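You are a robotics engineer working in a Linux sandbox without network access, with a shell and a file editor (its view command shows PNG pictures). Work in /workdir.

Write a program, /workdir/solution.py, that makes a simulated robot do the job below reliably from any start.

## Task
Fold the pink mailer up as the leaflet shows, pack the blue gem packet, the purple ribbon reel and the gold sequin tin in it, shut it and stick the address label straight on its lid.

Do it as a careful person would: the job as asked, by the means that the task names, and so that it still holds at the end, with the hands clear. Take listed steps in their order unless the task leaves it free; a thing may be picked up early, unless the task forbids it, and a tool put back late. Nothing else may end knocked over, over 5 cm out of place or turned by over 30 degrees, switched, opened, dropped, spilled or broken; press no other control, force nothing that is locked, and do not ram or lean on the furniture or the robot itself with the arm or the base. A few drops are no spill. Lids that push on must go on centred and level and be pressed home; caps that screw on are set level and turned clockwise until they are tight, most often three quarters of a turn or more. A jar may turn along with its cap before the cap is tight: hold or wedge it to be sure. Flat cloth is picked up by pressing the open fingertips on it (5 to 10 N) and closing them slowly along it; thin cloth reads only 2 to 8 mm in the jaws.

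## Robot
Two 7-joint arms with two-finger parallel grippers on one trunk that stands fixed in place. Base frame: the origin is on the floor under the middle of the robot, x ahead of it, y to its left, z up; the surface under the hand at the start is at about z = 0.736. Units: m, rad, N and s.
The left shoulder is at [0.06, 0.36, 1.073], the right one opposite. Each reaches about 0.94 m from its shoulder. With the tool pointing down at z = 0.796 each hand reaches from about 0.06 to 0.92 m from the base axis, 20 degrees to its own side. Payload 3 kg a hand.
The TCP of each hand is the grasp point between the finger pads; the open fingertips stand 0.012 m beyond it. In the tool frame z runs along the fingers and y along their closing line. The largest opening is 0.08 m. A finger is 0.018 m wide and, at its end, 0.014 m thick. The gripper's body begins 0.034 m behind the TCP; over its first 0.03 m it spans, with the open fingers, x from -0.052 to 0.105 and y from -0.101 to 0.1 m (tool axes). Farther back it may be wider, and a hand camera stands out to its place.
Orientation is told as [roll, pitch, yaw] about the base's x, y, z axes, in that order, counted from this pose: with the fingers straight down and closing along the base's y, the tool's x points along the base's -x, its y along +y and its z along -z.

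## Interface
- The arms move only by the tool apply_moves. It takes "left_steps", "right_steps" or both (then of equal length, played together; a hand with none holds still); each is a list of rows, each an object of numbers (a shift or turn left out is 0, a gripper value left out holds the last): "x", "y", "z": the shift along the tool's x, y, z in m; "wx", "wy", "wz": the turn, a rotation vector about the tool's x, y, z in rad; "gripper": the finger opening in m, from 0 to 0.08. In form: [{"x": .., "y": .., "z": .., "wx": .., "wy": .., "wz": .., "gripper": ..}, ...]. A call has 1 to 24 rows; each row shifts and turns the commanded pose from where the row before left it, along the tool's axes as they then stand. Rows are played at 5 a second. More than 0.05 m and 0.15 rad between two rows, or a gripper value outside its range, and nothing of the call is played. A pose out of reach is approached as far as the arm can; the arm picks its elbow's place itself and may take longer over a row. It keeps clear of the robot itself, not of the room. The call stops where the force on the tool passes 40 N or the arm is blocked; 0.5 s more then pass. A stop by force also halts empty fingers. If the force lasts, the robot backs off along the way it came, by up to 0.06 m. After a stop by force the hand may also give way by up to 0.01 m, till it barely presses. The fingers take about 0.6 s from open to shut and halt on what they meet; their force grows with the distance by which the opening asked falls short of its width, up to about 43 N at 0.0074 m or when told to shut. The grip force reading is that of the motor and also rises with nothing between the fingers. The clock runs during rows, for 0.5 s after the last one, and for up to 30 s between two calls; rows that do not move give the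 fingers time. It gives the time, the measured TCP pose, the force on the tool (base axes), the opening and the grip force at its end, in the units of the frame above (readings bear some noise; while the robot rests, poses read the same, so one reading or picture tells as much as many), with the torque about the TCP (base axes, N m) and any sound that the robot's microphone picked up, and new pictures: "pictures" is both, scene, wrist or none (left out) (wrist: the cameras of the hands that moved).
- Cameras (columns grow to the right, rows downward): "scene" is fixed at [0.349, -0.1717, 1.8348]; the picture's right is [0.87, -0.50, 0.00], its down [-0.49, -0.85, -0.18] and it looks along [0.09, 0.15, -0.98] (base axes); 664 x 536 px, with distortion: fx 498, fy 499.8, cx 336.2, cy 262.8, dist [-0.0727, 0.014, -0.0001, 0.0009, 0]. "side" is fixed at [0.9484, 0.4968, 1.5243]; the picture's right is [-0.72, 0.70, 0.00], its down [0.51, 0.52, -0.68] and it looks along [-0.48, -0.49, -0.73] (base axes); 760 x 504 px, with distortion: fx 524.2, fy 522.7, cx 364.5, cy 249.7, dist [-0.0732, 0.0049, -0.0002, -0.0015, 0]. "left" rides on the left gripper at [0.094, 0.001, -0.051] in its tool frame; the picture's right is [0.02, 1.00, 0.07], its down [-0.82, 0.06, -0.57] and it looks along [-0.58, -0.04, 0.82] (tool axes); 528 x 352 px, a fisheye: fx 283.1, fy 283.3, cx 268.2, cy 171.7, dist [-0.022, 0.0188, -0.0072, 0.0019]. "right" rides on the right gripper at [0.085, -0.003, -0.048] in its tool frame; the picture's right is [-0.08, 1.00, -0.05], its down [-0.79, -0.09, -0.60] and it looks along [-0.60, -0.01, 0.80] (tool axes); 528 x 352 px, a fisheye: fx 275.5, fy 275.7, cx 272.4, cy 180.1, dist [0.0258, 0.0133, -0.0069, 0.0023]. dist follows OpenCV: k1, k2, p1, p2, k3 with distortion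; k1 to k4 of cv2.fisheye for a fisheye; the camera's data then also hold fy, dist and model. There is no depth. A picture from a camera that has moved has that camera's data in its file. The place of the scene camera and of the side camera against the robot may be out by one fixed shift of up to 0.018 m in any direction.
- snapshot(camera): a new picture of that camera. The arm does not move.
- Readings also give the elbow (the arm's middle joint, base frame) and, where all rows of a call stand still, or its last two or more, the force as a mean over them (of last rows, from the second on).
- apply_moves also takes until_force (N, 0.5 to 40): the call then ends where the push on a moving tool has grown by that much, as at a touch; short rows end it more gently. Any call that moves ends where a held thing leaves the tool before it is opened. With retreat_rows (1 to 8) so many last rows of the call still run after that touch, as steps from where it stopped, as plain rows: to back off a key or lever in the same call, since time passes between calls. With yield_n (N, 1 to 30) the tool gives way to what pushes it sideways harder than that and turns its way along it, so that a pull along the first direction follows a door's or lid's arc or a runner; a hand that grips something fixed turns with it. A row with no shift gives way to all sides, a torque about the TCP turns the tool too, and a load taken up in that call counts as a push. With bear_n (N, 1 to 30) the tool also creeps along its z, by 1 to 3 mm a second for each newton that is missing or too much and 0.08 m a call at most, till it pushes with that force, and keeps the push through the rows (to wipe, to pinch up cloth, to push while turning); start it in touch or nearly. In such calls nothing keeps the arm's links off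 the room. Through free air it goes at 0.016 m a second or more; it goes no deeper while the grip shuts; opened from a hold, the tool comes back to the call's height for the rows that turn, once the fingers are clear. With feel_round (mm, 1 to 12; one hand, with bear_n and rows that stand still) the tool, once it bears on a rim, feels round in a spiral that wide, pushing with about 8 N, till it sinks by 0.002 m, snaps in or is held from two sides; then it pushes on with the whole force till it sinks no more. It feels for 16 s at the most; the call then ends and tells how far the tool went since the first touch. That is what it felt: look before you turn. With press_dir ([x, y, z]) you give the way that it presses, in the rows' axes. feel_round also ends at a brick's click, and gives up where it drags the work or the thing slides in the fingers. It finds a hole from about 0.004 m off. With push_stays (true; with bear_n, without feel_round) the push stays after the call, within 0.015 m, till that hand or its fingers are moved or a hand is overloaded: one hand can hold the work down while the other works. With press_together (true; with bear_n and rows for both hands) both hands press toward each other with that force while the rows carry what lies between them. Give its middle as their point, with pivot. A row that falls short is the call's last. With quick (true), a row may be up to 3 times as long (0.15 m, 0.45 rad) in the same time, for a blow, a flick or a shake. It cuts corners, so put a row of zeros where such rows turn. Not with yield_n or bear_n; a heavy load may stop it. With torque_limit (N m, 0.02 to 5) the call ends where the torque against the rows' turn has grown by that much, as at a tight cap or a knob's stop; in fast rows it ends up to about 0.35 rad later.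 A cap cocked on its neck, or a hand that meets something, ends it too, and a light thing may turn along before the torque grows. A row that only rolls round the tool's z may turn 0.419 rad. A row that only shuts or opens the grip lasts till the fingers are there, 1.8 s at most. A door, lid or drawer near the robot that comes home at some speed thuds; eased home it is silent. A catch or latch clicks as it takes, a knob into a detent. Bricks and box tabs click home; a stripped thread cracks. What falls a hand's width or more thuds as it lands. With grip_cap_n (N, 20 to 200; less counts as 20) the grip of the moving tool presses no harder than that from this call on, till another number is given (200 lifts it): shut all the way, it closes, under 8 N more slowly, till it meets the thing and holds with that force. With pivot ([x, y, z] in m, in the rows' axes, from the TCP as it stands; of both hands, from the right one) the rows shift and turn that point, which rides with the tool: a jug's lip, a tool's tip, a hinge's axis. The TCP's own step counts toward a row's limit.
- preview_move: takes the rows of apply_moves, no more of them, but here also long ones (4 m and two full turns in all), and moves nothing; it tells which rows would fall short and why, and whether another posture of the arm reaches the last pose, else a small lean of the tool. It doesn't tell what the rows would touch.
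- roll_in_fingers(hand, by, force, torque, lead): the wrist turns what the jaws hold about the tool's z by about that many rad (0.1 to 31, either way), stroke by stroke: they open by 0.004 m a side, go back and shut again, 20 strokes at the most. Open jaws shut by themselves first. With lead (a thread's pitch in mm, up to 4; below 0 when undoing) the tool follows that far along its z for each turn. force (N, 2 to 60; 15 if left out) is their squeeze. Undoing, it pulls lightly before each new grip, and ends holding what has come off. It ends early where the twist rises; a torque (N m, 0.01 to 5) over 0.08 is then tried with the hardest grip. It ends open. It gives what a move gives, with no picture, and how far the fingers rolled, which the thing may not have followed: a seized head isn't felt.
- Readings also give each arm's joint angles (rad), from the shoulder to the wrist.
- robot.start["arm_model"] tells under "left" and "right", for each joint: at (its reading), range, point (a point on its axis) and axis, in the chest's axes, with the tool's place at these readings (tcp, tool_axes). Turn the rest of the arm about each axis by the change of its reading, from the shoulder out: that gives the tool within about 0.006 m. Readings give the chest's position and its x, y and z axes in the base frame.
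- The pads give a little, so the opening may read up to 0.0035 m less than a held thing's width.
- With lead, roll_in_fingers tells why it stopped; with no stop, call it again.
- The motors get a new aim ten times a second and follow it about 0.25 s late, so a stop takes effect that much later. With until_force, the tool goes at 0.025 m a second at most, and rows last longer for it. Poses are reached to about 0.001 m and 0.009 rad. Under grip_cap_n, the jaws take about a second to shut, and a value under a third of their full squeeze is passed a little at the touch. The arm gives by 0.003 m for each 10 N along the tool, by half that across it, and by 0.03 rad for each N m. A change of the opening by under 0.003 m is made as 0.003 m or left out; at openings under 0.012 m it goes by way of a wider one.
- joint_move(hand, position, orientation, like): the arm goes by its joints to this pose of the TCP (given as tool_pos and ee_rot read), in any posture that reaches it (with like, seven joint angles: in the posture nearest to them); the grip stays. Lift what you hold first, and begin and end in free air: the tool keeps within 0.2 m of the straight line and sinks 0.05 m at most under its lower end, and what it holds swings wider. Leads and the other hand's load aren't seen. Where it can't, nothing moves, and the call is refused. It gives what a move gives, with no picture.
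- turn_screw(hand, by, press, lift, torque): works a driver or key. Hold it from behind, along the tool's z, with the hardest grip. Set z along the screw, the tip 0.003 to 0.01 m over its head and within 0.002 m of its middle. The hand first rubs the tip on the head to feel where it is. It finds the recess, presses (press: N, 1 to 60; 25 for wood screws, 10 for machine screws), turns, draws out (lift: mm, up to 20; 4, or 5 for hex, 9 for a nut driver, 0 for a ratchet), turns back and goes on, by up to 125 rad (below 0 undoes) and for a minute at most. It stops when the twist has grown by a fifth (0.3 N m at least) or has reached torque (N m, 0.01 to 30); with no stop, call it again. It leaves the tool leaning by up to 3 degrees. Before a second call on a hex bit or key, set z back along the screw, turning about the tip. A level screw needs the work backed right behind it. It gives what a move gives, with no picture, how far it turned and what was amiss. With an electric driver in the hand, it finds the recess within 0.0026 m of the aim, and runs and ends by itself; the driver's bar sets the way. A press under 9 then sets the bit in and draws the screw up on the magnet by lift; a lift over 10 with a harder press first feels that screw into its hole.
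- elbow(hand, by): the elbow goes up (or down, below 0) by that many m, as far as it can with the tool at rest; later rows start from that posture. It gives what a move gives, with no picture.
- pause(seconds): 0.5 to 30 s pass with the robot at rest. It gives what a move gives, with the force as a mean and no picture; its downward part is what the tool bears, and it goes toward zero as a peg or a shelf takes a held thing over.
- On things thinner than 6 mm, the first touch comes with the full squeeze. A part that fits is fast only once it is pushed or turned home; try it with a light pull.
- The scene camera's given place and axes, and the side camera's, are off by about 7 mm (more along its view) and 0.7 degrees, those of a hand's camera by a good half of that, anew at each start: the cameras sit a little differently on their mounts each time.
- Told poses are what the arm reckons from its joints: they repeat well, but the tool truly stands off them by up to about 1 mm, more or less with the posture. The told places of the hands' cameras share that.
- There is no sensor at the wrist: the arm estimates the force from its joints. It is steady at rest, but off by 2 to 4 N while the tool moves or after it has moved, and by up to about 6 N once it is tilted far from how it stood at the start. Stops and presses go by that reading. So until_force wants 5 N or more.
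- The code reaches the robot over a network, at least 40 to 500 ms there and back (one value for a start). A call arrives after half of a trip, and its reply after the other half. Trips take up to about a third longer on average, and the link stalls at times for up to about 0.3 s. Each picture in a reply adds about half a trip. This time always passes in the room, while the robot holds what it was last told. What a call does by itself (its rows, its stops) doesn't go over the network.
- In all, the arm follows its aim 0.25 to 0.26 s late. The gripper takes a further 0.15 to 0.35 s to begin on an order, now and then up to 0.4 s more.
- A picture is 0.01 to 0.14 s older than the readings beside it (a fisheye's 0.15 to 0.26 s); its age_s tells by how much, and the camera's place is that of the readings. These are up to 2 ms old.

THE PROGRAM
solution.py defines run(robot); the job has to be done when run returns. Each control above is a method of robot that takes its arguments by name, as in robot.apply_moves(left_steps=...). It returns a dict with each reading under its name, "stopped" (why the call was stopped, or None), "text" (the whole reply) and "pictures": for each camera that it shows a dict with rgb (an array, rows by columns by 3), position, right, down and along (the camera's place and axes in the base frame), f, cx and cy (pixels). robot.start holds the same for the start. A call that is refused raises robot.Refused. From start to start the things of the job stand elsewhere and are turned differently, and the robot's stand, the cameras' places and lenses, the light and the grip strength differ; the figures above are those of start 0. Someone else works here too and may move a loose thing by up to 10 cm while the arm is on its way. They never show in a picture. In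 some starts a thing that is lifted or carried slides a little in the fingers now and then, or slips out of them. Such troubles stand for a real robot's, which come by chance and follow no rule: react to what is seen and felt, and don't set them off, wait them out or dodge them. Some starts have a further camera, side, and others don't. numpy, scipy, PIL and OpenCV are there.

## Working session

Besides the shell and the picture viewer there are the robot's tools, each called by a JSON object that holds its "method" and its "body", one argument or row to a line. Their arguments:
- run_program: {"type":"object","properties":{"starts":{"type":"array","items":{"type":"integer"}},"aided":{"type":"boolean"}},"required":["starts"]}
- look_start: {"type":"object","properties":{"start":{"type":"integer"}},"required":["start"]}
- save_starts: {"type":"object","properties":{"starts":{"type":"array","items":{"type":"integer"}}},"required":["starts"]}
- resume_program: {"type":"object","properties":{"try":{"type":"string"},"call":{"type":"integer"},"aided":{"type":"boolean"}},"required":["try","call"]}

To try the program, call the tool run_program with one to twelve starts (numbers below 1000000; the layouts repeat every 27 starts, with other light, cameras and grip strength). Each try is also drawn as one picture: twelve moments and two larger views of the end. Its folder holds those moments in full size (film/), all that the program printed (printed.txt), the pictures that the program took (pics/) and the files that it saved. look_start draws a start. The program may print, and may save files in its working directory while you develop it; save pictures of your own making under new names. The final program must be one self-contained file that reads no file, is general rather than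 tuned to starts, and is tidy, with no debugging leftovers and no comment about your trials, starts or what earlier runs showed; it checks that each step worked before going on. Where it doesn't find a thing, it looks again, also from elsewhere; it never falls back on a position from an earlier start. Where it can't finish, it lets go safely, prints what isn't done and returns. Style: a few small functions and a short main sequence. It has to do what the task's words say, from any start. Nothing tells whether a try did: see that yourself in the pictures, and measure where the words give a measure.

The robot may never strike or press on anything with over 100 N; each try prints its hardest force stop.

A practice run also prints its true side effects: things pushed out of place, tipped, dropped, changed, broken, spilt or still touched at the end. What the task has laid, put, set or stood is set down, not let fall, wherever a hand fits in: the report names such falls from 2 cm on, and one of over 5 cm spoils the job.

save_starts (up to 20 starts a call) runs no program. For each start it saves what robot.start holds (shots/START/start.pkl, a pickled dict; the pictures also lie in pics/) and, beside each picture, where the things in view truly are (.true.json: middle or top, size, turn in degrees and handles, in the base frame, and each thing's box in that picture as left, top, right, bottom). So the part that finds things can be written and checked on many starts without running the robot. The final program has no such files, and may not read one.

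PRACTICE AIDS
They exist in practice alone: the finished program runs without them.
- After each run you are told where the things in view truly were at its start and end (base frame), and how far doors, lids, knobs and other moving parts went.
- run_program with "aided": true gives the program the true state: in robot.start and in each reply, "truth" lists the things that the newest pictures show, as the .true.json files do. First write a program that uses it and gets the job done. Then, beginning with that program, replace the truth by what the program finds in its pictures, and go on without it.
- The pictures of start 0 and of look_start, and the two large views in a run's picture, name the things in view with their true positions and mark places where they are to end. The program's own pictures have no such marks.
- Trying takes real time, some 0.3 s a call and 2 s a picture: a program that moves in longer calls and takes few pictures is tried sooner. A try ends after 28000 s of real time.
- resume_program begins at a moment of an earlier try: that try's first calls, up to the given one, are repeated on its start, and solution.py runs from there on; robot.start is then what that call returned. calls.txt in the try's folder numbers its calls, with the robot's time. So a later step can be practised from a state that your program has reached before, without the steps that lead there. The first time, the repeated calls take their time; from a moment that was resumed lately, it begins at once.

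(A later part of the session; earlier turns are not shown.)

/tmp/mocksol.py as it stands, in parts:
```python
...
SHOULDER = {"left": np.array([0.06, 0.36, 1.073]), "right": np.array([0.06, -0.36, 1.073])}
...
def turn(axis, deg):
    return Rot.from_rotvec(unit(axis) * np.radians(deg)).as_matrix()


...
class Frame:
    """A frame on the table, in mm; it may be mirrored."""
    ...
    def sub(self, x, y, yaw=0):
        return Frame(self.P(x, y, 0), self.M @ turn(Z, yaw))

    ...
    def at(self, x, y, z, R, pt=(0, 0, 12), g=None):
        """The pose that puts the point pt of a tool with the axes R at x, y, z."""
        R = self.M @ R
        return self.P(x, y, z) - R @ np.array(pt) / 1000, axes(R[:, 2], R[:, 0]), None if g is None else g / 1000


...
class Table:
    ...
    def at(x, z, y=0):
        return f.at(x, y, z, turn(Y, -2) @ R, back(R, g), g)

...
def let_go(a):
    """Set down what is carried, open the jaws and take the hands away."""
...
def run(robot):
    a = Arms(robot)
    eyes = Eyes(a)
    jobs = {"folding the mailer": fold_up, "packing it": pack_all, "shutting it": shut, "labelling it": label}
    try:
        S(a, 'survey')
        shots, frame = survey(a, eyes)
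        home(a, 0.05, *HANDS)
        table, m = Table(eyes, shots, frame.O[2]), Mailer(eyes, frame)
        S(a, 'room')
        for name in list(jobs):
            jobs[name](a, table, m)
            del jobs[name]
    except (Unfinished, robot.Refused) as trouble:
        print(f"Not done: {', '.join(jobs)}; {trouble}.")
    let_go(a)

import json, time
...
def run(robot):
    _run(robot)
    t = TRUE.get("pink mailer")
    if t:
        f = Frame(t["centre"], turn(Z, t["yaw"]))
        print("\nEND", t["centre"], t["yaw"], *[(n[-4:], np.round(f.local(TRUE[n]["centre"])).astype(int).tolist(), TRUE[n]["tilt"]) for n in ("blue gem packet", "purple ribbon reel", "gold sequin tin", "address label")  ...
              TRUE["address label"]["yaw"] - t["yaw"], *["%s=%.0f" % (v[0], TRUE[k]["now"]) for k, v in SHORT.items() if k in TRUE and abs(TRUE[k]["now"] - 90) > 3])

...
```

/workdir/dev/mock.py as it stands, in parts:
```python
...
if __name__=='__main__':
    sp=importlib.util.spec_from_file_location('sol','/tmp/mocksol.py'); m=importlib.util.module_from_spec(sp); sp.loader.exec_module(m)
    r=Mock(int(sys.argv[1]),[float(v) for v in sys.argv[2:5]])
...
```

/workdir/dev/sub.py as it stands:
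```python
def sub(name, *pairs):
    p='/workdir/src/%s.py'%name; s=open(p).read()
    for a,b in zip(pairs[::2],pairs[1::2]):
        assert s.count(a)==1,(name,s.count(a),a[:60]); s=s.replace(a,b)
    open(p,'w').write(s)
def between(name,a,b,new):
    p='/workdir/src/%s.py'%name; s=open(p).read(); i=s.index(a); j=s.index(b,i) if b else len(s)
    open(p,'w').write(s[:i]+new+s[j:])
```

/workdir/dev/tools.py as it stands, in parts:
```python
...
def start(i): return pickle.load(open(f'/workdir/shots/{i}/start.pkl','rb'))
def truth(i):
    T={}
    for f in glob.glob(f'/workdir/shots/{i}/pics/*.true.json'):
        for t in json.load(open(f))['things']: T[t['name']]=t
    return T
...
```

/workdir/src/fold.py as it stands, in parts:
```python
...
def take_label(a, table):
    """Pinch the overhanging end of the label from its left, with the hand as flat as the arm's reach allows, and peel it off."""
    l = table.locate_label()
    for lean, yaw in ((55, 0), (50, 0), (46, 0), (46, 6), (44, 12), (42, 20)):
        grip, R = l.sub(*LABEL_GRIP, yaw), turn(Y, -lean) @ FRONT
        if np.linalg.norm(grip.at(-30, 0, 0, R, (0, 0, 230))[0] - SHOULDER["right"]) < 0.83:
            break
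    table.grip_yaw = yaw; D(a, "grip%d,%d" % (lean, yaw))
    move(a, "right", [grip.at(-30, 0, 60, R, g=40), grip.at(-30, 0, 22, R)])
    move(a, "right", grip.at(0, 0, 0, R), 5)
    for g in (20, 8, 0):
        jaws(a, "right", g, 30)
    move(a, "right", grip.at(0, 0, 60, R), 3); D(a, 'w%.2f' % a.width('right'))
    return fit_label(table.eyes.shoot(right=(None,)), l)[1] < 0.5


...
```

```bash
cd /workdir && SHOW=label python3 dev/mock.py 23 | head -30; python3 - <<'E'
import sys; sys.path.insert(0,'dev')
from tools import *
import importlib.util
sp=importlib.util.spec_from_file_location('sol','/tmp/mocksol.py'); m=importlib.util.module_from_spec(sp); sp.loader.exec_module(m)
for i in range(27):
    t=truth(i)['address label']; l=m.Frame(t['centre'],m.turn(m.Z,t['yaw']))
    o=[]
    for lean, yaw in ((55, 0), (50, 0), (46, 0), (46, 6), (44, 12), (42, 20)):
        grip, R = l.sub(*m.LABEL_GRIP, yaw), m.turn(m.Y, -lean) @ m.FRONT
        o.append(round(float(np.linalg.norm(grip.at(-30, 0, 0, R, (0, 0, 230))[0] - m.SHOULDER["right"])),3))
    if o[0]>.7: print(i,t['centre'],t['yaw'],o)
E
```

```text
goal[0.54 0.09] >[0.54 0.43] >[0.72 0.37] drag31-53 473 ('l', [0.02, -0.21, -0.14, 2.39, -0.04, 0.96, -0.1]) ('r', [0.34, -0.18, -0.09, 2.36, -0.02, 0.96, 0.27]) err 0
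474 ('r', [0.36, 0.49, -0.06, 1.66, 0.03, 0.99, 0.29]) err 0
477 ('r', [0.57, 1.02, -0.24, 0.91, -0.22, 1.67, 0.81]) err 0
grip50,0 480 ('r', [0.61, 1.35, -0.37, 0.54, -0.22, 1.92, 0.77]) err 29
481 ('r', [0.67, 1.35, -0.56, 0.66, -0.07, 1.82, 0.73]) err 25
482 ('r', [0.67, 1.35, -0.56, 0.66, -0.07, 1.82, 0.73]) err 0
483 ('r', [0.67, 1.35, -0.56, 0.66, -0.07, 1.82, 0.73]) err 0
484 ('r', [0.67, 1.35, -0.56, 0.66, -0.07, 1.82, 0.73]) err 0
485 ('r', [0.7, 1.24, -0.58, 0.73, -0.09, 1.86, 0.69]) err 0
486 ('r', [0.7, 1.24, -0.58, 0.73, -0.09, 1.86, 0.69]) err 0
489 ('r', [1.18, 0.73, -0.42, 1.59, -0.05, 1.22, 0.83]) err 1
490 ('r', [1.17, 0.82, -0.4, 1.52, -0.02, 1.21, 0.85]) err 0
491 ('r', [1.17, 0.79, -0.41, 1.56, -0.03, 1.19, 0.84]) err 0
492 ('r', [0.95, 0.57, -0.21, 1.96, 0.32, 0.58, 0.52]) err 0
493 ('r', [0.94, 0.61, -0.19, 1.95, 0.33, 0.55, 0.51]) err 0
494 ('r', [0.94, 0.62, -0.19, 1.95, 0.34, 0.54, 0.5]) err 0
495 ('r', [0.95, 0.63, -0.19, 1.93, 0.33, 0.55, 0.52]) err 0
496 ('r', [0.96, 0.64, -0.19, 1.9, 0.33, 0.57, 0.53]) err 0
497 ('r', [0.97, 0.6, -0.2, 1.91, 0.32, 0.6, 0.55]) err 0
498 ('r', [0.97, 0.6, -0.2, 1.91, 0.32, 0.6, 0.55]) err 0
499 ('r', [1.01, 0.65, -0.25, 1.87, 0.25, 0.65, 0.61]) err 0
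500 ('r', [0.99, 0.68, -0.25, 1.82, 0.25, 0.68, 0.6]) err 0
501 ('r', [0.97, 0.7, -0.25, 1.76, 0.25, 0.7, 0.58]) err 0
502 ('r', [0.95, 0.74, -0.25, 1.7, 0.25, 0.73, 0.57]) err 0
503 ('r', [0.97, 0.63, -0.28, 1.72, 0.22, 0.83, 0.59]) err 0
504 ('l', [0.23, -0.0, -0.04, 2.27, -0.0, 0.87, -0.99]) ('r', [0.71, 0.18, -0.22, 2.04, 0.05, 0.93, -0.72]) err 0
509 ('l', [0.08, -0.11, -0.14, 2.39, -0.02, 0.85, -0.05]) ('r', [0.79, 0.43, -0.05, 1.86, 0.03, 0.85, 0.72]) err 0
513 ('l', [0.08, -0.11, -0.14, 2.39, -0.02, 0.85, -0.05]) err 0
514 ('r', [0.79, 0.43, -0.05, 1.86, 0.03, 0.85, 0.72]) err 0
515 ('l', [0.08, -0.14, -0.14, 2.37, -0.02, 0.91, -0.04]) err 0
7 [0.62, -0.349, 0.814] -124.0 [0.712, 0.7, 0.69, 0.676, 0.657, 0.632]
23 [0.724, -0.194, 0.823] -112.0 [0.832, 0.82, 0.811, 0.797, 0.777, 0.752]
```

```bash
cd /workdir && python3 - <<'E'
import sys; sys.path.insert(0,'dev')
from tools import *
print([j['range'] for j in start(0)['arm_model']['right']['joints']] if 'joints' in start(0)['arm_model']['right'] else start(0)['arm_model']['right'])
E
for th in 0.815 0.8; do sed "s/< 0.83:/< $th:/" -i /tmp/mocksol.py; SHOW=label python3 dev/mock.py 23 | sed -n 4,10p; ./mk stub; done
```

```text
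{'at': [0.1974, -0.02967, 0.14277, 2.37836, 0.00716, 0.7943, 0.33667], 'range': [[-2.86234, 2.86234], [-1.72788, 1.72788], [-2.86234, 2.86234], [0.10472, 3.03687], [-2.86234, 2.86234], [-0.57596, 3.12414], [-3.64774, 2.07694]], 'point': [[0.06, -0.36, 0.0], [0.06, -0.36, 0.0], [0.0508, -0.3618, 0.3159], [0.1285, -0.3343, 0.3183], [0.4412, -0.2246, 0.1075], [0.4412, -0.2246, 0.1075], [0.5241, -0.1956, 0.0003]], 'axis': [[0.0, 0.0, 1.0], [-0.1961, 0.9806, 0.0], [-0.0292, -0.0058, 0.9996], [-0.3336, 0.9427, -0.0042], [0.6724, 0.2348, -0.702], [-0.3289, 0.9444, 0.0009], [-0.0019, 0.0002, -1.0]], 'slides': [False, False, False, False, False, False, False], 'tcp': [0.524, -0.1956, -0.0997], 'tool_axes': [[-1.0, 0.0015, 0.0019], [0.0015, 1.0, 0.0002], [-0.0019, 0.0002, -1.0]]}
grip46,0 480 ('r', [0.66, 1.19, -0.41, 0.84, -0.15, 1.74, 0.79]) err 21
481 ('r', [0.48, 1.62, -0.44, 0.1, -0.13, 2.05, 0.73]) err 17
482 ('r', [0.48, 1.62, -0.44, 0.1, -0.13, 2.05, 0.73]) err 17
483 ('r', [0.48, 1.62, -0.43, 0.1, -0.13, 2.05, 0.73]) err 17
484 ('r', [0.48, 1.62, -0.43, 0.1, -0.13, 2.05, 0.73]) err 17
485 ('r', [0.48, 1.56, -0.45, 0.1, -0.15, 2.14, 0.68]) err 35
486 ('r', [0.48, 1.56, -0.45, 0.1, -0.15, 2.14, 0.68]) err 34
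grip46,6 480 ('r', [0.61, 1.21, -0.28, 0.76, -0.32, 1.74, 0.76]) err 0
481 ('r', [0.61, 1.11, -0.28, 1.02, -0.34, 1.59, 0.79]) err 0
482 ('r', [0.61, 1.11, -0.28, 1.02, -0.34, 1.59, 0.79]) err 0
483 ('r', [0.61, 1.11, -0.28, 1.02, -0.34, 1.59, 0.79]) err 0
484 ('r', [0.61, 1.11, -0.28, 1.02, -0.34, 1.59, 0.79]) err 0
485 ('r', [0.63, 1.01, -0.29, 1.04, -0.35, 1.65, 0.75]) err 0
486 ('r', [0.63, 1.01, -0.29, 1.04, -0.35, 1.65, 0.75]) err 0
```

```bash
cd /workdir && python3 - <<'E'
import sys; sys.path.insert(0,'dev')
from sub import *
sub('fold','grip.at(-30, 0, 0, R, (0, 0, 230))[0] - SHOULDER["right"]) < 0.83:','grip.at(-20, 0, 0, R, (0, 0, 230))[0] - SHOULDER["right"]) < 0.79:',
 '[grip.at(-30, 0, 60, R, g=40), grip.at(-30, 0, 22, R)]','[grip.at(-20, 0, 60, R, g=40), grip.at(-20, 0, 30, R), grip.at(-20, 0, 15, R)]')
sub('main','''{trouble}.")
    let_go(a)''','''{trouble}.")
    with suppress(Bumped, robot.Refused):
        let_go(a)''')
E
./mk stub;  seq 0 26 | OMP_NUM_THREADS=1 BRIEF=1 xargs -P2 -n1 python3 dev/mock.py | sed 's/goal.*grip/grip/'; ./mk
```

```text
grip55,0 ['1'] []
grip55,0 ['0'] []
grip55,0 ['3'] []
grip55,0 ['2'] [('survey', -0.66), ('room', -0.71), ('rib', -0.66), ('label', -0.57)]
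grip55,0 ['4'] []
grip55,0 ['5'] []
grip55,0 ['6'] []
grip55,0 ['7'] []
grip55,0 ['8'] [('survey', -0.57), ('room', -0.53), ('label', -0.57)]
grip55,0 ['9'] []
grip55,0 ['10'] []
grip55,0 ['11'] [('room', -0.51)] room: 0.06l4; ears l: 0.04l4; wing r: 0.05l4; shut: 0.07l4 SHORT29@474;
grip55,0 ['13'] [('survey', -0.52), ('room', -0.52), ('rib', -0.57)]
grip55,0 ['12'] []
grip55,0 ['15'] []
grip55,0 ['14'] [('survey', -0.57), ('room', -0.62), ('seq', -0.57), ('label', -0.57)]
grip55,0 ['16'] [('survey', -0.55), ('room', -0.54), ('label', -0.54)]
grip55,0 ['17'] [] room: 0.06l4 SHORT39@51;
grip55,0 ['18'] []
grip55,0 ['19'] []
grip55,0 ['20'] []
grip55,0 ['21'] []
grip46,6 ['23'] []
grip55,0 ['22'] [('room', -0.56)]
grip55,0 ['24'] [('survey', -0.52), ('room', -0.58), ('label', -0.52)]
grip55,0 ['25'] [('survey', -0.56), ('room', -0.6), ('seq', -0.59), ('label', -0.56)]
grip55,0 ['26'] [('survey', -0.54), ('room', -0.53), ('seq', -0.57)]
```

{"method": "run_program", "body": {
  "starts": [77,48,79,44,41,30,32,62],
  "aided": true
}}

```text
start 77: the program ran to its end; ended at 1564 s after 640 calls; force stops 1, the hardest at 40 N; side effects: none; picture: runs/086_start77/film.png
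truly, at the start (base frame, m): pink mailer middle [0.573, 0.062, 0.749], turned -37.0 degrees; blue gem packet middle [0.681, 0.338, 0.755], turned -20.0 degrees; pink mailer inside top [0.575, 0.065, 0.75], turned -37.0 degrees; purple ribbon reel middle [0.501, -0.261, 0.755], turned 35.0 degrees; gold sequin tin middle [0.543, 0.379, 0.755], turned 124.0 degrees; address label middle [0.724, -0.194, 0.823], turned -112.0 degrees; label feeder middle [0.768, -0.212, 0.785], turned -112.0 degrees; pink mailer right front ear middle [0.611, -0.067, 0.749], turned to -0.0 degrees (shut 90.0, open 0.0); pink mailer right inner wall middle [0.722, -0.049, 0.749], turned to -0.0 degrees (shut 90.0, open 0.0); pink mailer left inner wall middle [0.424, 0.174, 0.749], turned to -0.0 degrees (shut 90.0, open 0.0); pink mailer right wall top middle [0.695, -0.03, 0.749], turned to -0.0 degrees (shut 90.0, open 0.0); pink mailer left back ear middle [0.535, 0.191, 0.749], turned to 0.0 degrees (shut 90.0, open 0.0); pink mailer left wall top middle [0.451, 0.154, 0.749], turned to -0.0 degrees (shut 90.0, open 0.0); pink mailer left outer wall middle [0.478, 0.134, 0.749], turned to -0.0 degrees (shut 90.0, open 0.0); pink mailer right outer wall middle [0.668, -0.009, 0.749], turned to -0.0 degrees (shut 90.0, open 0.0); pink mailer left lid wing middle [0.591, 0.252, 0.749], turned to 0.0 degrees (shut 90.0, open 0.0)
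truly, at the end (base frame, m): pink mailer middle [0.562, 0.098, 0.749], turned -94.0 degrees; blue gem packet middle [0.562, 0.064, 0.758], turned -3.0 degrees; pink mailer inside top [0.566, 0.098, 0.75], turned -94.0 degrees; purple ribbon reel middle [0.56, 0.127, 0.758], turned 30.0 degrees; gold sequin tin middle [0.555, 0.074, 0.773], turned 121.0 degrees; address label middle [0.56, 0.075, 0.809], turned -93.0 degrees; pink mailer left wall top middle [0.568, 0.183, 0.81], turned to 89.5 degrees (shut 90.0, open 0.0); pink mailer left front ear middle [0.539, 0.185, 0.778], turned to 89.4 degrees (shut 90.0, open 0.0); pink mailer left outer wall middle [0.568, 0.186, 0.78], turned to 89.5 degrees (shut 90.0, open 0.0); pink mailer left lid wing middle [0.569, 0.173, 0.785], turned to 94.4 degrees (shut 90.0, open 0.0); pink mailer left inner wall middle [0.568, 0.179, 0.78], turned to 89.9 degrees (shut 90.0, open 0.0); pink mailer left back ear middle [0.596, 0.181, 0.777], turned to 89.5 degrees (shut 90.0, open 0.0); label feeder middle [0.768, -0.212, 0.785], turned -112.0 degrees; pink mailer lid middle [0.562, 0.098, 0.807], turned to 91.5 degrees (shut 90.0, open 0.0); pink mailer right wall top middle [0.556, 0.013, 0.81], turned to 88.8 degrees (shut 90.0, open 0.0); pink mailer front wall middle [0.51, 0.102, 0.779], turned to 89.3 degrees (shut 90.0, open 0.0)
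truly, parts that move: pink mailer right front ear turns from 90 (shut) to 0 (open) degrees: -0 at the start, -56 to 155.1 on the way, 89.4 at the end; pink mailer right inner wall turns from 90 (shut) to 0 (open) degrees: -0 at the start, -0 to 140 on the way, 90.5 at the end; pink mailer left inner wall turns from 90 (shut) to 0 (open) degrees: -0 at the start, -0 to 141.4 on the way, 89.9 at the end; pink mailer right wall top turns from 90 (shut) to 0 (open) degrees: -0 at the start, -2.3 to 89.5 on the way, 88.8 at the end; pink mailer left back ear turns from 90 (shut) to 0 (open) degrees: 0 at the start, 0 to 149.7 on the way, 89.5 at the end; pink mailer left wall top turns from 90 (shut) to 0 (open) degrees: -0 at the start, -2.2 to 91 on the way, 89.5 at the end; pink mailer left outer wall turns from 90 (shut) to 0 (open) degrees: -0 at the start, -0.6 to 90.5 on the way, 89.5 at the end; pink mailer right outer wall turns from 90 (shut) to 0 (open) degrees: -0 at the start, -0.3 to 90.5 on the way, 89.5 at the end

# survey @0: 
# room @28: goal[0.55 0.09]|sequin tin w46.0|>[0.54 0.43]|down2.9|gem packet w41.8|>[0.73 0.36]|down3.0|drag31-53 1.8 1.4|
# F @93: pry-0.3 e0 F=18|pry-0.3 e2 F=43| F=18|fold F=148 lfe=-30 rfe=-30 19N|> F=92 rfe=-56|
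# ears r @120: pry-0.4 e0 rfe=-31 rbe=25|pry-0.4 e1 rbe=50| rbe=22|fold rbe=148 4N|> rbe=89|sweep F=87 rfe=155|> rfe=93|
# ears l @151: pry-0.1 e0 lbe=26|pry-0.1 e1 lbe=50| lbe=22|fold lbe=150 2N|> lbe=89|sweep lfe=152|> lfe=91|
# B @181: pry-0.4 e0 rt=14 ri=14|pry-0.4 e0 ri=31| rt=1 ri=12|up B=49 11N|hold B=80|trim B=89|
# side r @218: fold ro=6 rt=11 ri=133 2N|> ri=73|up w3.0 ro=1 rt=-2 ri=22 rw=-4 5N|rest lbe=93 ro=47 ri=45|
# roll r @235: in B=93 ro=87 rt=3 ri=94|down rt=8 ri=118 5N|[!247 left tool] [!253 left tool] [!258 stopped in row 5 (right hand): F 40 N] z20.3 lbe=89 rt=60 ri=113|z19.2 rt=70 ri=106|z19.4|z19.2|z19.3|[!346 heard: click] z17.6 rt=85 ri=95|anchor B=87 ri=92|
# side l @361: pry-0.1 e1 lt=14 li=14 rt=89|pry-0.1 e3 li=33| lt=1 li=13|fold lt=11 li=131 2N|> li=73|up w2.8 lo=85 lt=-2 li=20 4N|rest lo=47 li=44|
# roll l @393: in lo=89 lt=5 li=91|down li=118 3N|[!412 left tool] z19.6 lt=71 li=103|[!427 heard: click] z17.5 lt=91 li=89|anchor|
# gem @448: gem packet w42.0|down1.5|
# rib @476: ribbon reel w49.8|down1.8|
# seq @502: sequin tin w46.0|down6.5|
# wing l @528: wing lid=-6 lw=159|> lw=95|<544 -2,1,-0.1>
# wing r @549: wing rw=156|> rw=93|<565 -0,2,-0.2>
# tuck @565: bent lid=-17 tuck=82|> lid=-4 tuck=48|
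# shut @576: over tuck=86| lid=16 tuck=111| lid=29 9N| lid=58 9N| lid=82 tuck=97 10N|[!584 left tool] press lid=91 tuck=89|press|
# label @594: grip44,12|w0.40|
END [0.562, 0.098, 0.749] -94.0 ('cket', [34, 2, 9], 0) ('reel', [-29, -4, 9], 0) (' tin', [24, -5, 24], 0) ('abel', [23, 0, 60], 3) 1.0 lw=94

start 48: the program ran to its end; ended at 1485 s after 596 calls; force stops 2, the hardest at 40 N; side effects: none; picture: runs/086_start48/film.png
truly, at the start (base frame, m): pink mailer middle [0.549, 0.064, 0.75], turned 106.0 degrees; blue gem packet middle [0.482, -0.23, 0.757], turned -44.0 degrees; pink mailer inside top [0.545, 0.062, 0.752], turned 106.0 degrees; purple ribbon reel middle [0.394, 0.18, 0.757], turned 57.0 degrees; gold sequin tin middle [0.502, 0.332, 0.756], turned -12.0 degrees; address label middle [0.686, -0.238, 0.824], turned -74.0 degrees; pink mailer left inner wall middle [0.602, -0.115, 0.75], turned to -0.0 degrees (shut 90.0, open 0.0); pink mailer left wall top middle [0.592, -0.083, 0.75], turned to -0.0 degrees (shut 90.0, open 0.0); pink mailer left back ear middle [0.502, -0.062, 0.75], turned to 0.0 degrees (shut 90.0, open 0.0); label feeder middle [0.732, -0.225, 0.786], turned -74.0 degrees; pink mailer left lid wing middle [0.421, -0.077, 0.75], turned to 0.0 degrees (shut 90.0, open 0.0); pink mailer left outer wall middle [0.583, -0.051, 0.75], turned to -0.0 degrees (shut 90.0, open 0.0); pink mailer right wall top middle [0.506, 0.21, 0.75], turned to -0.0 degrees (shut 90.0, open 0.0); pink mailer right inner wall middle [0.497, 0.242, 0.75], turned to -0.0 degrees (shut 90.0, open 0.0); pink mailer right outer wall middle [0.516, 0.178, 0.75], turned to -0.0 degrees (shut 90.0, open 0.0); pink mailer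 right back ear middle [0.442, 0.144, 0.75], turned to 0.0 degrees (shut 90.0, open 0.0)
truly, at the end (base frame, m): pink mailer middle [0.478, 0.11, 0.75], turned -94.0 degrees; blue gem packet middle [0.478, 0.079, 0.76], turned -4.0 degrees; pink mailer inside top [0.482, 0.11, 0.752], turned -94.0 degrees; purple ribbon reel middle [0.478, 0.139, 0.76], turned 54.0 degrees; gold sequin tin middle [0.477, 0.087, 0.776], turned -16.0 degrees; address label middle [0.477, 0.094, 0.811], turned -93.0 degrees; pink mailer left wall top middle [0.485, 0.195, 0.811], turned to 89.5 degrees (shut 90.0, open 0.0); pink mailer left outer wall middle [0.485, 0.199, 0.781], turned to 89.5 degrees (shut 90.0, open 0.0); pink mailer left lid wing middle [0.485, 0.185, 0.787], turned to 94.0 degrees (shut 90.0, open 0.0); pink mailer left back ear middle [0.513, 0.193, 0.779], turned to 89.5 degrees (shut 90.0, open 0.0); pink mailer left inner wall middle [0.484, 0.191, 0.782], turned to 89.8 degrees (shut 90.0, open 0.0); pink mailer left front ear middle [0.456, 0.197, 0.78], turned to 89.4 degrees (shut 90.0, open 0.0); label feeder middle [0.732, -0.225, 0.786], turned -74.0 degrees; pink mailer lid middle [0.479, 0.11, 0.809], turned to 91.5 degrees (shut 90.0, open 0.0); pink mailer back wall middle [0.529, 0.106, 0.781], turned to 91.1 degrees (shut 90.0, open 0.0); pink mailer tuck flap middle [0.43, 0.114, 0.78], turned to 88.1 degrees (shut 90.0, open 0.0)
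truly, parts that move: pink mailer left inner wall turns from 90 (shut) to 0 (open) degrees: -0 at the start, -0 to 141.4 on the way, 89.8 at the end; pink mailer left wall top turns from 90 (shut) to 0 (open) degrees: -0 at the start, -2.3 to 91.1 on the way, 89.5 at the end; pink mailer left back ear turns from 90 (shut) to 0 (open) degrees: 0 at the start, -0.1 to 149 on the way, 89.5 at the end; pink mailer left lid wing turns from 90 (shut) to 0 (open) degrees: 0 at the start, 0 to 159.1 on the way, 94 at the end; pink mailer left outer wall turns from 90 (shut) to 0 (open) degrees: -0 at the start, -0 to 90.5 on the way, 89.5 at the end; pink mailer right wall top turns from 90 (shut) to 0 (open) degrees: -0 at the start, -0 to 90 on the way, 88.2 at the end; pink mailer right inner wall turns from 90 (shut) to 0 (open) degrees: -0 at the start, -0 to 138.8 on the way, 91.1 at the end; pink mailer right outer wall turns from 90 (shut) to 0 (open) degrees: -0 at the start, -0 to 90.5 on the way, 89.5 at the end

# survey @0: 
# room @29: goal[0.47  0.105]|sequin tin w49.3|>[0.5  0.44]|down2.6|ribbon reel w49.8|>[0.43 0.44]|down2.6|drag-5+75 1.6 1.8|drag-67+89 1.5 1.6|
# F @115: pry-0.1 e0 F=18|[!126 stopped in row 5 (left hand): F 40 N] pry-0.1 e3 F=42| F=17|fold F=147 lfe=-28 rfe=-28 13N|> F=92 rfe=-54|
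# ears r @145: pry-0.3 e0 rfe=-29 rbe=24|pry-0.3 e1 rbe=48| rbe=21|fold rbe=149 2N|> rbe=89|sweep F=85 rfe=150|> rfe=90|
# ears l @176: pry-0.3 e0 lbe=25|pry-0.3 e2 lbe=50| lbe=22|fold lbe=149 4N|> lbe=89|sweep lfe=151|> lfe=90|
# B @208: pry0.0 e0 rt=14 ri=14|pry0.0 e1 ri=30| rt=3 ri=11|up B=54 7N|hold B=82|trim B=88|
# side r @248: fold ro=7 rt=15 ri=129 3N|> ri=72|up w2.9 lbe=94 ro=1 rt=2 ri=17 5N|rest ro=47 ri=39|share0.52 <266 2,0,0.5 ri104/39>
# roll r @266: in B=93 ro=87 rt=8 ri=90|down rt=13 ri=116 2N|[!283 left tool] z19.5 lbe=89 ro=90 rt=70 ri=104|[!301 heard: click] z18.0 rt=85 ri=96|anchor F=89 B=87 rt=89 ri=90|
# side l @317: pry-0.3 e0 lt=14 li=15|pry-0.3 e0 li=33| lt=1 li=13|fold lo=8 lt=11 li=133 4N|> li=74|up w2.9 lo=85 lt=-2 li=20 7N|rest lo=48 li=43|
# roll l @347: in lo=90 lt=5 li=90|down li=117 4N|[!359 left tool] [!364 stopped in row 7 (right hand): F 40 N] z19.6 lt=70 li=106|[!382 heard: click] z17.2 lt=90 li=89|anchor|
# gem @405: gem packet w41.8|down1.4|
# rib @431: ribbon reel w49.6|down2.7|
# seq @457: sequin tin w49.4|down7.0|
# wing l @483: <489 0,2,0.9>wing lid=-7 lw=159|> lw=94|<499 -1,2,0.5>
# wing r @504: wing rw=156|> rw=92|
# tuck @520: bent lid=-16 tuck=82|> lid=-4 tuck=48|[!527 right hand short: row 4 (row 4: the arm would meet the other arm; short by 0.01 ] 
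# shut @531: over tuck=84| lid=16 tuck=112| lid=29 3N|[!537 left tool]  lid=57 3N| lid=85 tuck=94 8N|press lid=92 tuck=88|press|
# label @551: grip55,0|w0.40|
END [0.478, 0.11, 0.75] -94.0 ('cket', [31, 2, 10], 0) ('reel', [-29, -2, 10], 0) (' tin', [23, 1, 26], 0) ('abel', [16, 0, 61], 3) 1.0 lw=94

start 79: the program ran to its end; ended at 704 s after 301 calls; force stops 1, the hardest at 40 N; side effects: none; picture: runs/086_start79/film.png
truly, at the start (base frame, m): pink mailer middle [0.627, -0.224, 0.743], turned -25.0 degrees; blue gem packet middle [0.692, 0.145, 0.749], turned -159.0 degrees; pink mailer inside top [0.628, -0.22, 0.744], turned -25.0 degrees; purple ribbon reel middle [0.751, 0.26, 0.749], turned 21.0 degrees; gold sequin tin middle [0.524, -0.493, 0.749], turned 1.0 degrees; address label middle [0.63, -0.501, 0.816], turned -116.0 degrees; pink mailer left lid wing middle [0.607, -0.034, 0.743], turned to 0.0 degrees (shut 90.0, open 0.0); pink mailer left back ear middle [0.564, -0.105, 0.743], turned to 0.0 degrees (shut 90.0, open 0.0); pink mailer left inner wall middle [0.459, -0.144, 0.743], turned to -0.0 degrees (shut 90.0, open 0.0); pink mailer left wall top middle [0.489, -0.158, 0.743], turned to -0.0 degrees (shut 90.0, open 0.0); pink mailer left outer wall middle [0.519, -0.172, 0.743], turned to -0.0 degrees (shut 90.0, open 0.0); pink mailer front wall middle [0.592, -0.297, 0.743], turned to 0.0 degrees (shut 90.0, open 0.0); pink mailer left front ear middle [0.495, -0.25, 0.743], turned to -0.0 degrees (shut 90.0, open 0.0); pink mailer lid middle [0.697, -0.077, 0.743], turned to -0.0 degrees (shut 90.0, open 0.0); pink mailer tuck flap middle [0.73, -0.008, 0.743], turned to -0.0 degrees (shut 90.0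, open 0.0); label feeder middle [0.674, -0.522, 0.779], turned -116.0 degrees
truly, at the end (base frame, m): pink mailer middle [0.557, 0.071, 0.743], turned -92.0 degrees; blue gem packet middle [0.696, 0.361, 0.749], turned -180.0 degrees; pink mailer inside top [0.561, 0.071, 0.744], turned -92.0 degrees; purple ribbon reel middle [0.751, 0.26, 0.749], turned 21.0 degrees; gold sequin tin middle [0.524, -0.493, 0.749], turned 1.0 degrees; address label middle [0.63, -0.501, 0.816], turned -116.0 degrees; pink mailer left inner wall middle [0.562, 0.257, 0.743], turned to -0.0 degrees (shut 90.0, open 0.0); pink mailer right inner wall middle [0.553, -0.068, 0.788], turned to 92.9 degrees (shut 90.0, open 0.0); pink mailer left wall top middle [0.561, 0.224, 0.743], turned to 0.2 degrees (shut 90.0, open 0.0); pink mailer right wall top middle [0.553, -0.079, 0.76], turned to 10.8 degrees (shut 90.0, open 0.0); pink mailer left lid wing middle [0.688, 0.167, 0.822], turned to -1.2 degrees (shut 90.0, open 0.0); pink mailer left front ear middle [0.532, 0.157, 0.771], turned to 90.3 degrees (shut 90.0, open 0.0); pink mailer left outer wall middle [0.56, 0.19, 0.743], turned to 0.0 degrees (shut 90.0, open 0.0); pink mailer left back ear middle [0.614, 0.155, 0.779], turned to 89.3 degrees (shut 90.0, open 0.0); pink mailer right lid wing middle [0.682, -0.032, 0.823], turned to 0.3 degrees (shut 90.0, open 0.0); pink mailer right outer wall middle [0.554, -0.047, 0.751], turned to 15.1 degrees (shut 90.0, open 0.0)
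truly, parts that move: pink mailer left lid wing turns from 90 (shut) to 0 (open) degrees: 0 at the start, -1.2 to 0.1 on the way, -1.2 at the end; pink mailer left back ear turns from 90 (shut) to 0 (open) degrees: 0 at the start, 0 to 149.6 on the way, 89.3 at the end; pink mailer left inner wall turns from 90 (shut) to 0 (open) degrees: -0 at the start, -0 to -0 on the way, -0 at the end; pink mailer left wall top turns from 90 (shut) to 0 (open) degrees: -0 at the start, -0 to 0.3 on the way, 0.2 at the end; pink mailer left outer wall turns from 90 (shut) to 0 (open) degrees: -0 at the start, -0.1 to 5.5 on the way, 0 at the end; pink mailer front wall turns from 90 (shut) to 0 (open) degrees: 0 at the start, 0 to 154.5 on the way, 92.6 at the end; pink mailer left front ear turns from 90 (shut) to 0 (open) degrees: -0 at the start, -57.2 to 152 on the way, 90.3 at the end; pink mailer lid turns from 90 (shut) to 0 (open) degrees: -0 at the start, -0.4 to 0.7 on the way, -0.4 at the end

# survey @0: 
# room @27: goal[0.56 0.03]|gem packet w41.3|>[0.69 0.36]|[!41 left tool] gem packet w41.2|>[0.69 0.36]|down2.8|drag43-64 2.0 1.7|
# F @93: pry-0.0 e0 F=14 B=4|pry-0.0 e2 F=41 B=0| F=16|fold F=148 lfe=-30 rfe=-30 18N|> F=92 rfe=-57|
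# ears r @119: pry-0.2 e0 rfe=-31 rbe=26|pry-0.2 e2 rbe=49| rbe=22|fold rbe=148 4N|> rbe=89|sweep F=84 rfe=151|> rfe=90|
# ears l @150: pry0.2 e0 lbe=26|pry0.2 e1 lbe=49| lbe=21|fold lbe=150 3N|> lbe=90|sweep lfe=152|> lfe=91|
# B @180: pry-0.2 e0 rt=14 ri=14|pry-0.2 e0 ri=29| rt=3 ri=11|up B=51 9N|hold B=84|trim B=88 lbe=94|
# side r @217: fold ro=6 rt=15 ri=129 1N|> ri=71|[!227 stopped in row 24 (left hand): F 40 N] up w2.9 lbe=115 ro=65 rt=2 ri=34 2N|rest ro=30 ri=58|share0.69 <236 ro40/30 ri15/58>fold B=81 lbe=90 ro=23 ri=74 1N|> B=47 ri=69|rest ro=14|share0.13 share0.21 share0.60 <256 10,-1,0.2 ro35/14 ri37/69>
# roll r @256: in rfe=119 rbe=98 ro=40 rt=12 ri=120|down rfe=90 rbe=89 ro=15 ri=154 3N|z9.0 F=93 ro=4 rt=23|share0.33 share0.27 share0.41 Not done: folding the mailer, packing it, shutting it, labelling it; the mailer isn't to be seen as it should be.

END [0.557, 0.071, 0.743] -92.0 ('cket', [-295, 129, 6], 0) ('reel', [-196, 187, 6], 0) (' tin', [565, -13, 6], 0) ('abel', [569, 93, 73], 0) -24.0 B=46 lid=-0 tuck=0 lo=0 lt=0 li=-0 lw=-1 rfe=87 ro=15 rt=11 rw=0

start 44: the program ran to its end; ended at 90 s after 52 calls; force stops 0; side effects: none; picture: runs/086_start44/film.png
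truly, at the start (base frame, m): pink mailer middle [0.515, 0.029, 0.743], turned -88.0 degrees; blue gem packet middle [0.388, 0.325, 0.75], turned -96.0 degrees; pink mailer inside top [0.519, 0.029, 0.744], turned -88.0 degrees; purple ribbon reel middle [0.64, 0.249, 0.749], turned 130.0 degrees; gold sequin tin middle [0.472, -0.216, 0.749], turned 86.0 degrees; address label middle [0.612, -0.407, 0.817], turned -60.0 degrees; label feeder middle [0.654, -0.383, 0.779], turned -60.0 degrees; pink mailer right inner wall middle [0.522, -0.156, 0.743], turned to -0.0 degrees (shut 90.0, open 0.0); pink mailer right wall top middle [0.521, -0.124, 0.743], turned to -0.0 degrees (shut 90.0, open 0.0); pink mailer left inner wall middle [0.508, 0.215, 0.743], turned to -0.0 degrees (shut 90.0, open 0.0); pink mailer right back ear middle [0.599, -0.075, 0.743], turned to 0.0 degrees (shut 90.0, open 0.0); mailer leaflet middle [0.888, -0.163, 0.874], turned -94.0 degrees; pink mailer left wall top middle [0.509, 0.182, 0.743], turned to -0.0 degrees (shut 90.0, open 0.0); pink mailer right outer wall middle [0.519, -0.09, 0.743], turned to -0.0 degrees (shut 90.0, open 0.0); pink mailer left back ear middle [0.591, 0.14, 0.743], turned to 0.0 degrees (shut 90.0, open 0.0); pink mailer right lid wing middle [0.681, -0.064, 0.743], turned to 0.0 degrees (shut 90.0, open 0.0)
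truly, at the end (base frame, m): pink mailer middle [0.515, 0.029, 0.743], turned -88.0 degrees; blue gem packet middle [0.391, 0.305, 0.75], turned -114.0 degrees; pink mailer inside top [0.519, 0.029, 0.744], turned -88.0 degrees; purple ribbon reel middle [0.64, 0.249, 0.749], turned 130.0 degrees; gold sequin tin middle [0.472, -0.216, 0.749], turned 86.0 degrees; address label middle [0.612, -0.407, 0.817], turned -60.0 degrees; pink mailer left inner wall middle [0.508, 0.215, 0.743], turned to -0.0 degrees (shut 90.0, open 0.0); pink mailer left wall top middle [0.509, 0.182, 0.743], turned to -0.0 degrees (shut 90.0, open 0.0); pink mailer left front ear middle [0.43, 0.134, 0.743], turned to 0.0 degrees (shut 90.0, open 0.0); pink mailer left outer wall middle [0.51, 0.148, 0.743], turned to 0.0 degrees (shut 90.0, open 0.0); pink mailer left back ear middle [0.591, 0.14, 0.743], turned to 0.0 degrees (shut 90.0, open 0.0); label feeder middle [0.654, -0.383, 0.779], turned -60.0 degrees; pink mailer front wall middle [0.433, 0.026, 0.743], turned to 0.0 degrees (shut 90.0, open 0.0); pink mailer right inner wall middle [0.522, -0.156, 0.743], turned to -0.0 degrees (shut 90.0, open 0.0); pink mailer right wall top middle [0.521, -0.124, 0.743], turned to -0.0 degrees (shut 90.0, open 0.0); pink mailer left lid wing middle [0.673, 0.135, 0.743], turned to 0.0 degrees (shut 90.0, open 0.0)
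truly, parts that move: pink mailer right inner wall turns from 90 (shut) to 0 (open) degrees: -0 at the start, -0 to -0 on the way, -0 at the end; pink mailer right wall top turns from 90 (shut) to 0 (open) degrees: -0 at the start, -0 to -0 on the way, -0 at the end; pink mailer left inner wall turns from 90 (shut) to 0 (open) degrees: -0 at the start, -0 to -0 on the way, -0 at the end; pink mailer right back ear turns from 90 (shut) to 0 (open) degrees: 0 at the start, 0 to 0 on the way, 0 at the end; pink mailer left wall top turns from 90 (shut) to 0 (open) degrees: -0 at the start, -0 to -0 on the way, -0 at the end; pink mailer right outer wall turns from 90 (shut) to 0 (open) degrees: -0 at the start, -0 to -0 on the way, 0 at the end; pink mailer left back ear turns from 90 (shut) to 0 (open) degrees: 0 at the start, 0 to 0 on the way, 0 at the end; pink mailer right lid wing turns from 90 (shut) to 0 (open) degrees: 0 at the start, 0 to 0 on the way, 0 at the end

# survey @0: 
# room @28: goal[0.5   0.045]|gem packet w43.0|>[0.43 0.38]|[!44 left hand short: row 5 (row 5: joint 7 at its end (1 is at the shoulder); short ] Not done: folding the mailer, packing it, shutting it, labelling it; the hand was stopped while carrying.
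[!49 left hand short: row 2 (row 2: joint 7 at its end (1 is at the shoulder); short ] [!51 left hand short: row 1 (row 1: joint 7 at its end (1 is at the shoulder); short ] 
END [0.515, 0.029, 0.743] -88.0 ('cket', [-280, -114, 7], 0) ('reel', [-216, 133, 6], 0) (' tin', [243, -52, 6], 0) ('abel', [439, 82, 74], 0) 28.0 F=0 B=-0 lfe=0 lbe=0 lo=0 lt=-0 li=-0 lw=0 rfe=0 rbe=0 ro=0 rt=-0 ri=-0 rw=0

start 41: the program ran to its end; ended at 1288 s after 584 calls; force stops 0; side effects: none; picture: runs/086_start41/film.png
truly, at the start (base frame, m): pink mailer middle [0.541, -0.204, 0.744], turned -70.0 degrees; blue gem packet middle [0.676, 0.084, 0.75], turned 0.0 degrees; pink mailer inside top [0.545, -0.203, 0.746], turned -70.0 degrees; purple ribbon reel middle [0.521, 0.197, 0.751], turned -162.0 degrees; gold sequin tin middle [0.525, -0.468, 0.751], turned 162.0 degrees; address label middle [0.645, -0.508, 0.818], turned -74.0 degrees; pink mailer left inner wall middle [0.478, -0.03, 0.744], turned to -0.0 degrees (shut 90.0, open 0.0); pink mailer left wall top middle [0.489, -0.061, 0.744], turned to -0.0 degrees (shut 90.0, open 0.0); pink mailer right front ear middle [0.503, -0.333, 0.744], turned to -0.0 degrees (shut 90.0, open 0.0); pink mailer left outer wall middle [0.501, -0.093, 0.744], turned to -0.0 degrees (shut 90.0, open 0.0); pink mailer left back ear middle [0.58, -0.076, 0.744], turned to 0.0 degrees (shut 90.0, open 0.0); pink mailer right outer wall middle [0.582, -0.316, 0.744], turned to -0.0 degrees (shut 90.0, open 0.0); pink mailer front wall middle [0.465, -0.233, 0.744], turned to 0.0 degrees (shut 90.0, open 0.0); pink mailer right wall top middle [0.594, -0.348, 0.744], turned to -0.0 degrees (shut 90.0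, open 0.0); pink mailer right inner wall middle [0.605, -0.379, 0.744], turned to -0.0 degrees (shut 90.0, open 0.0); pink mailer left front ear middle [0.429, -0.131, 0.744], turned to -0.0 degrees (shut 90.0, open 0.0)
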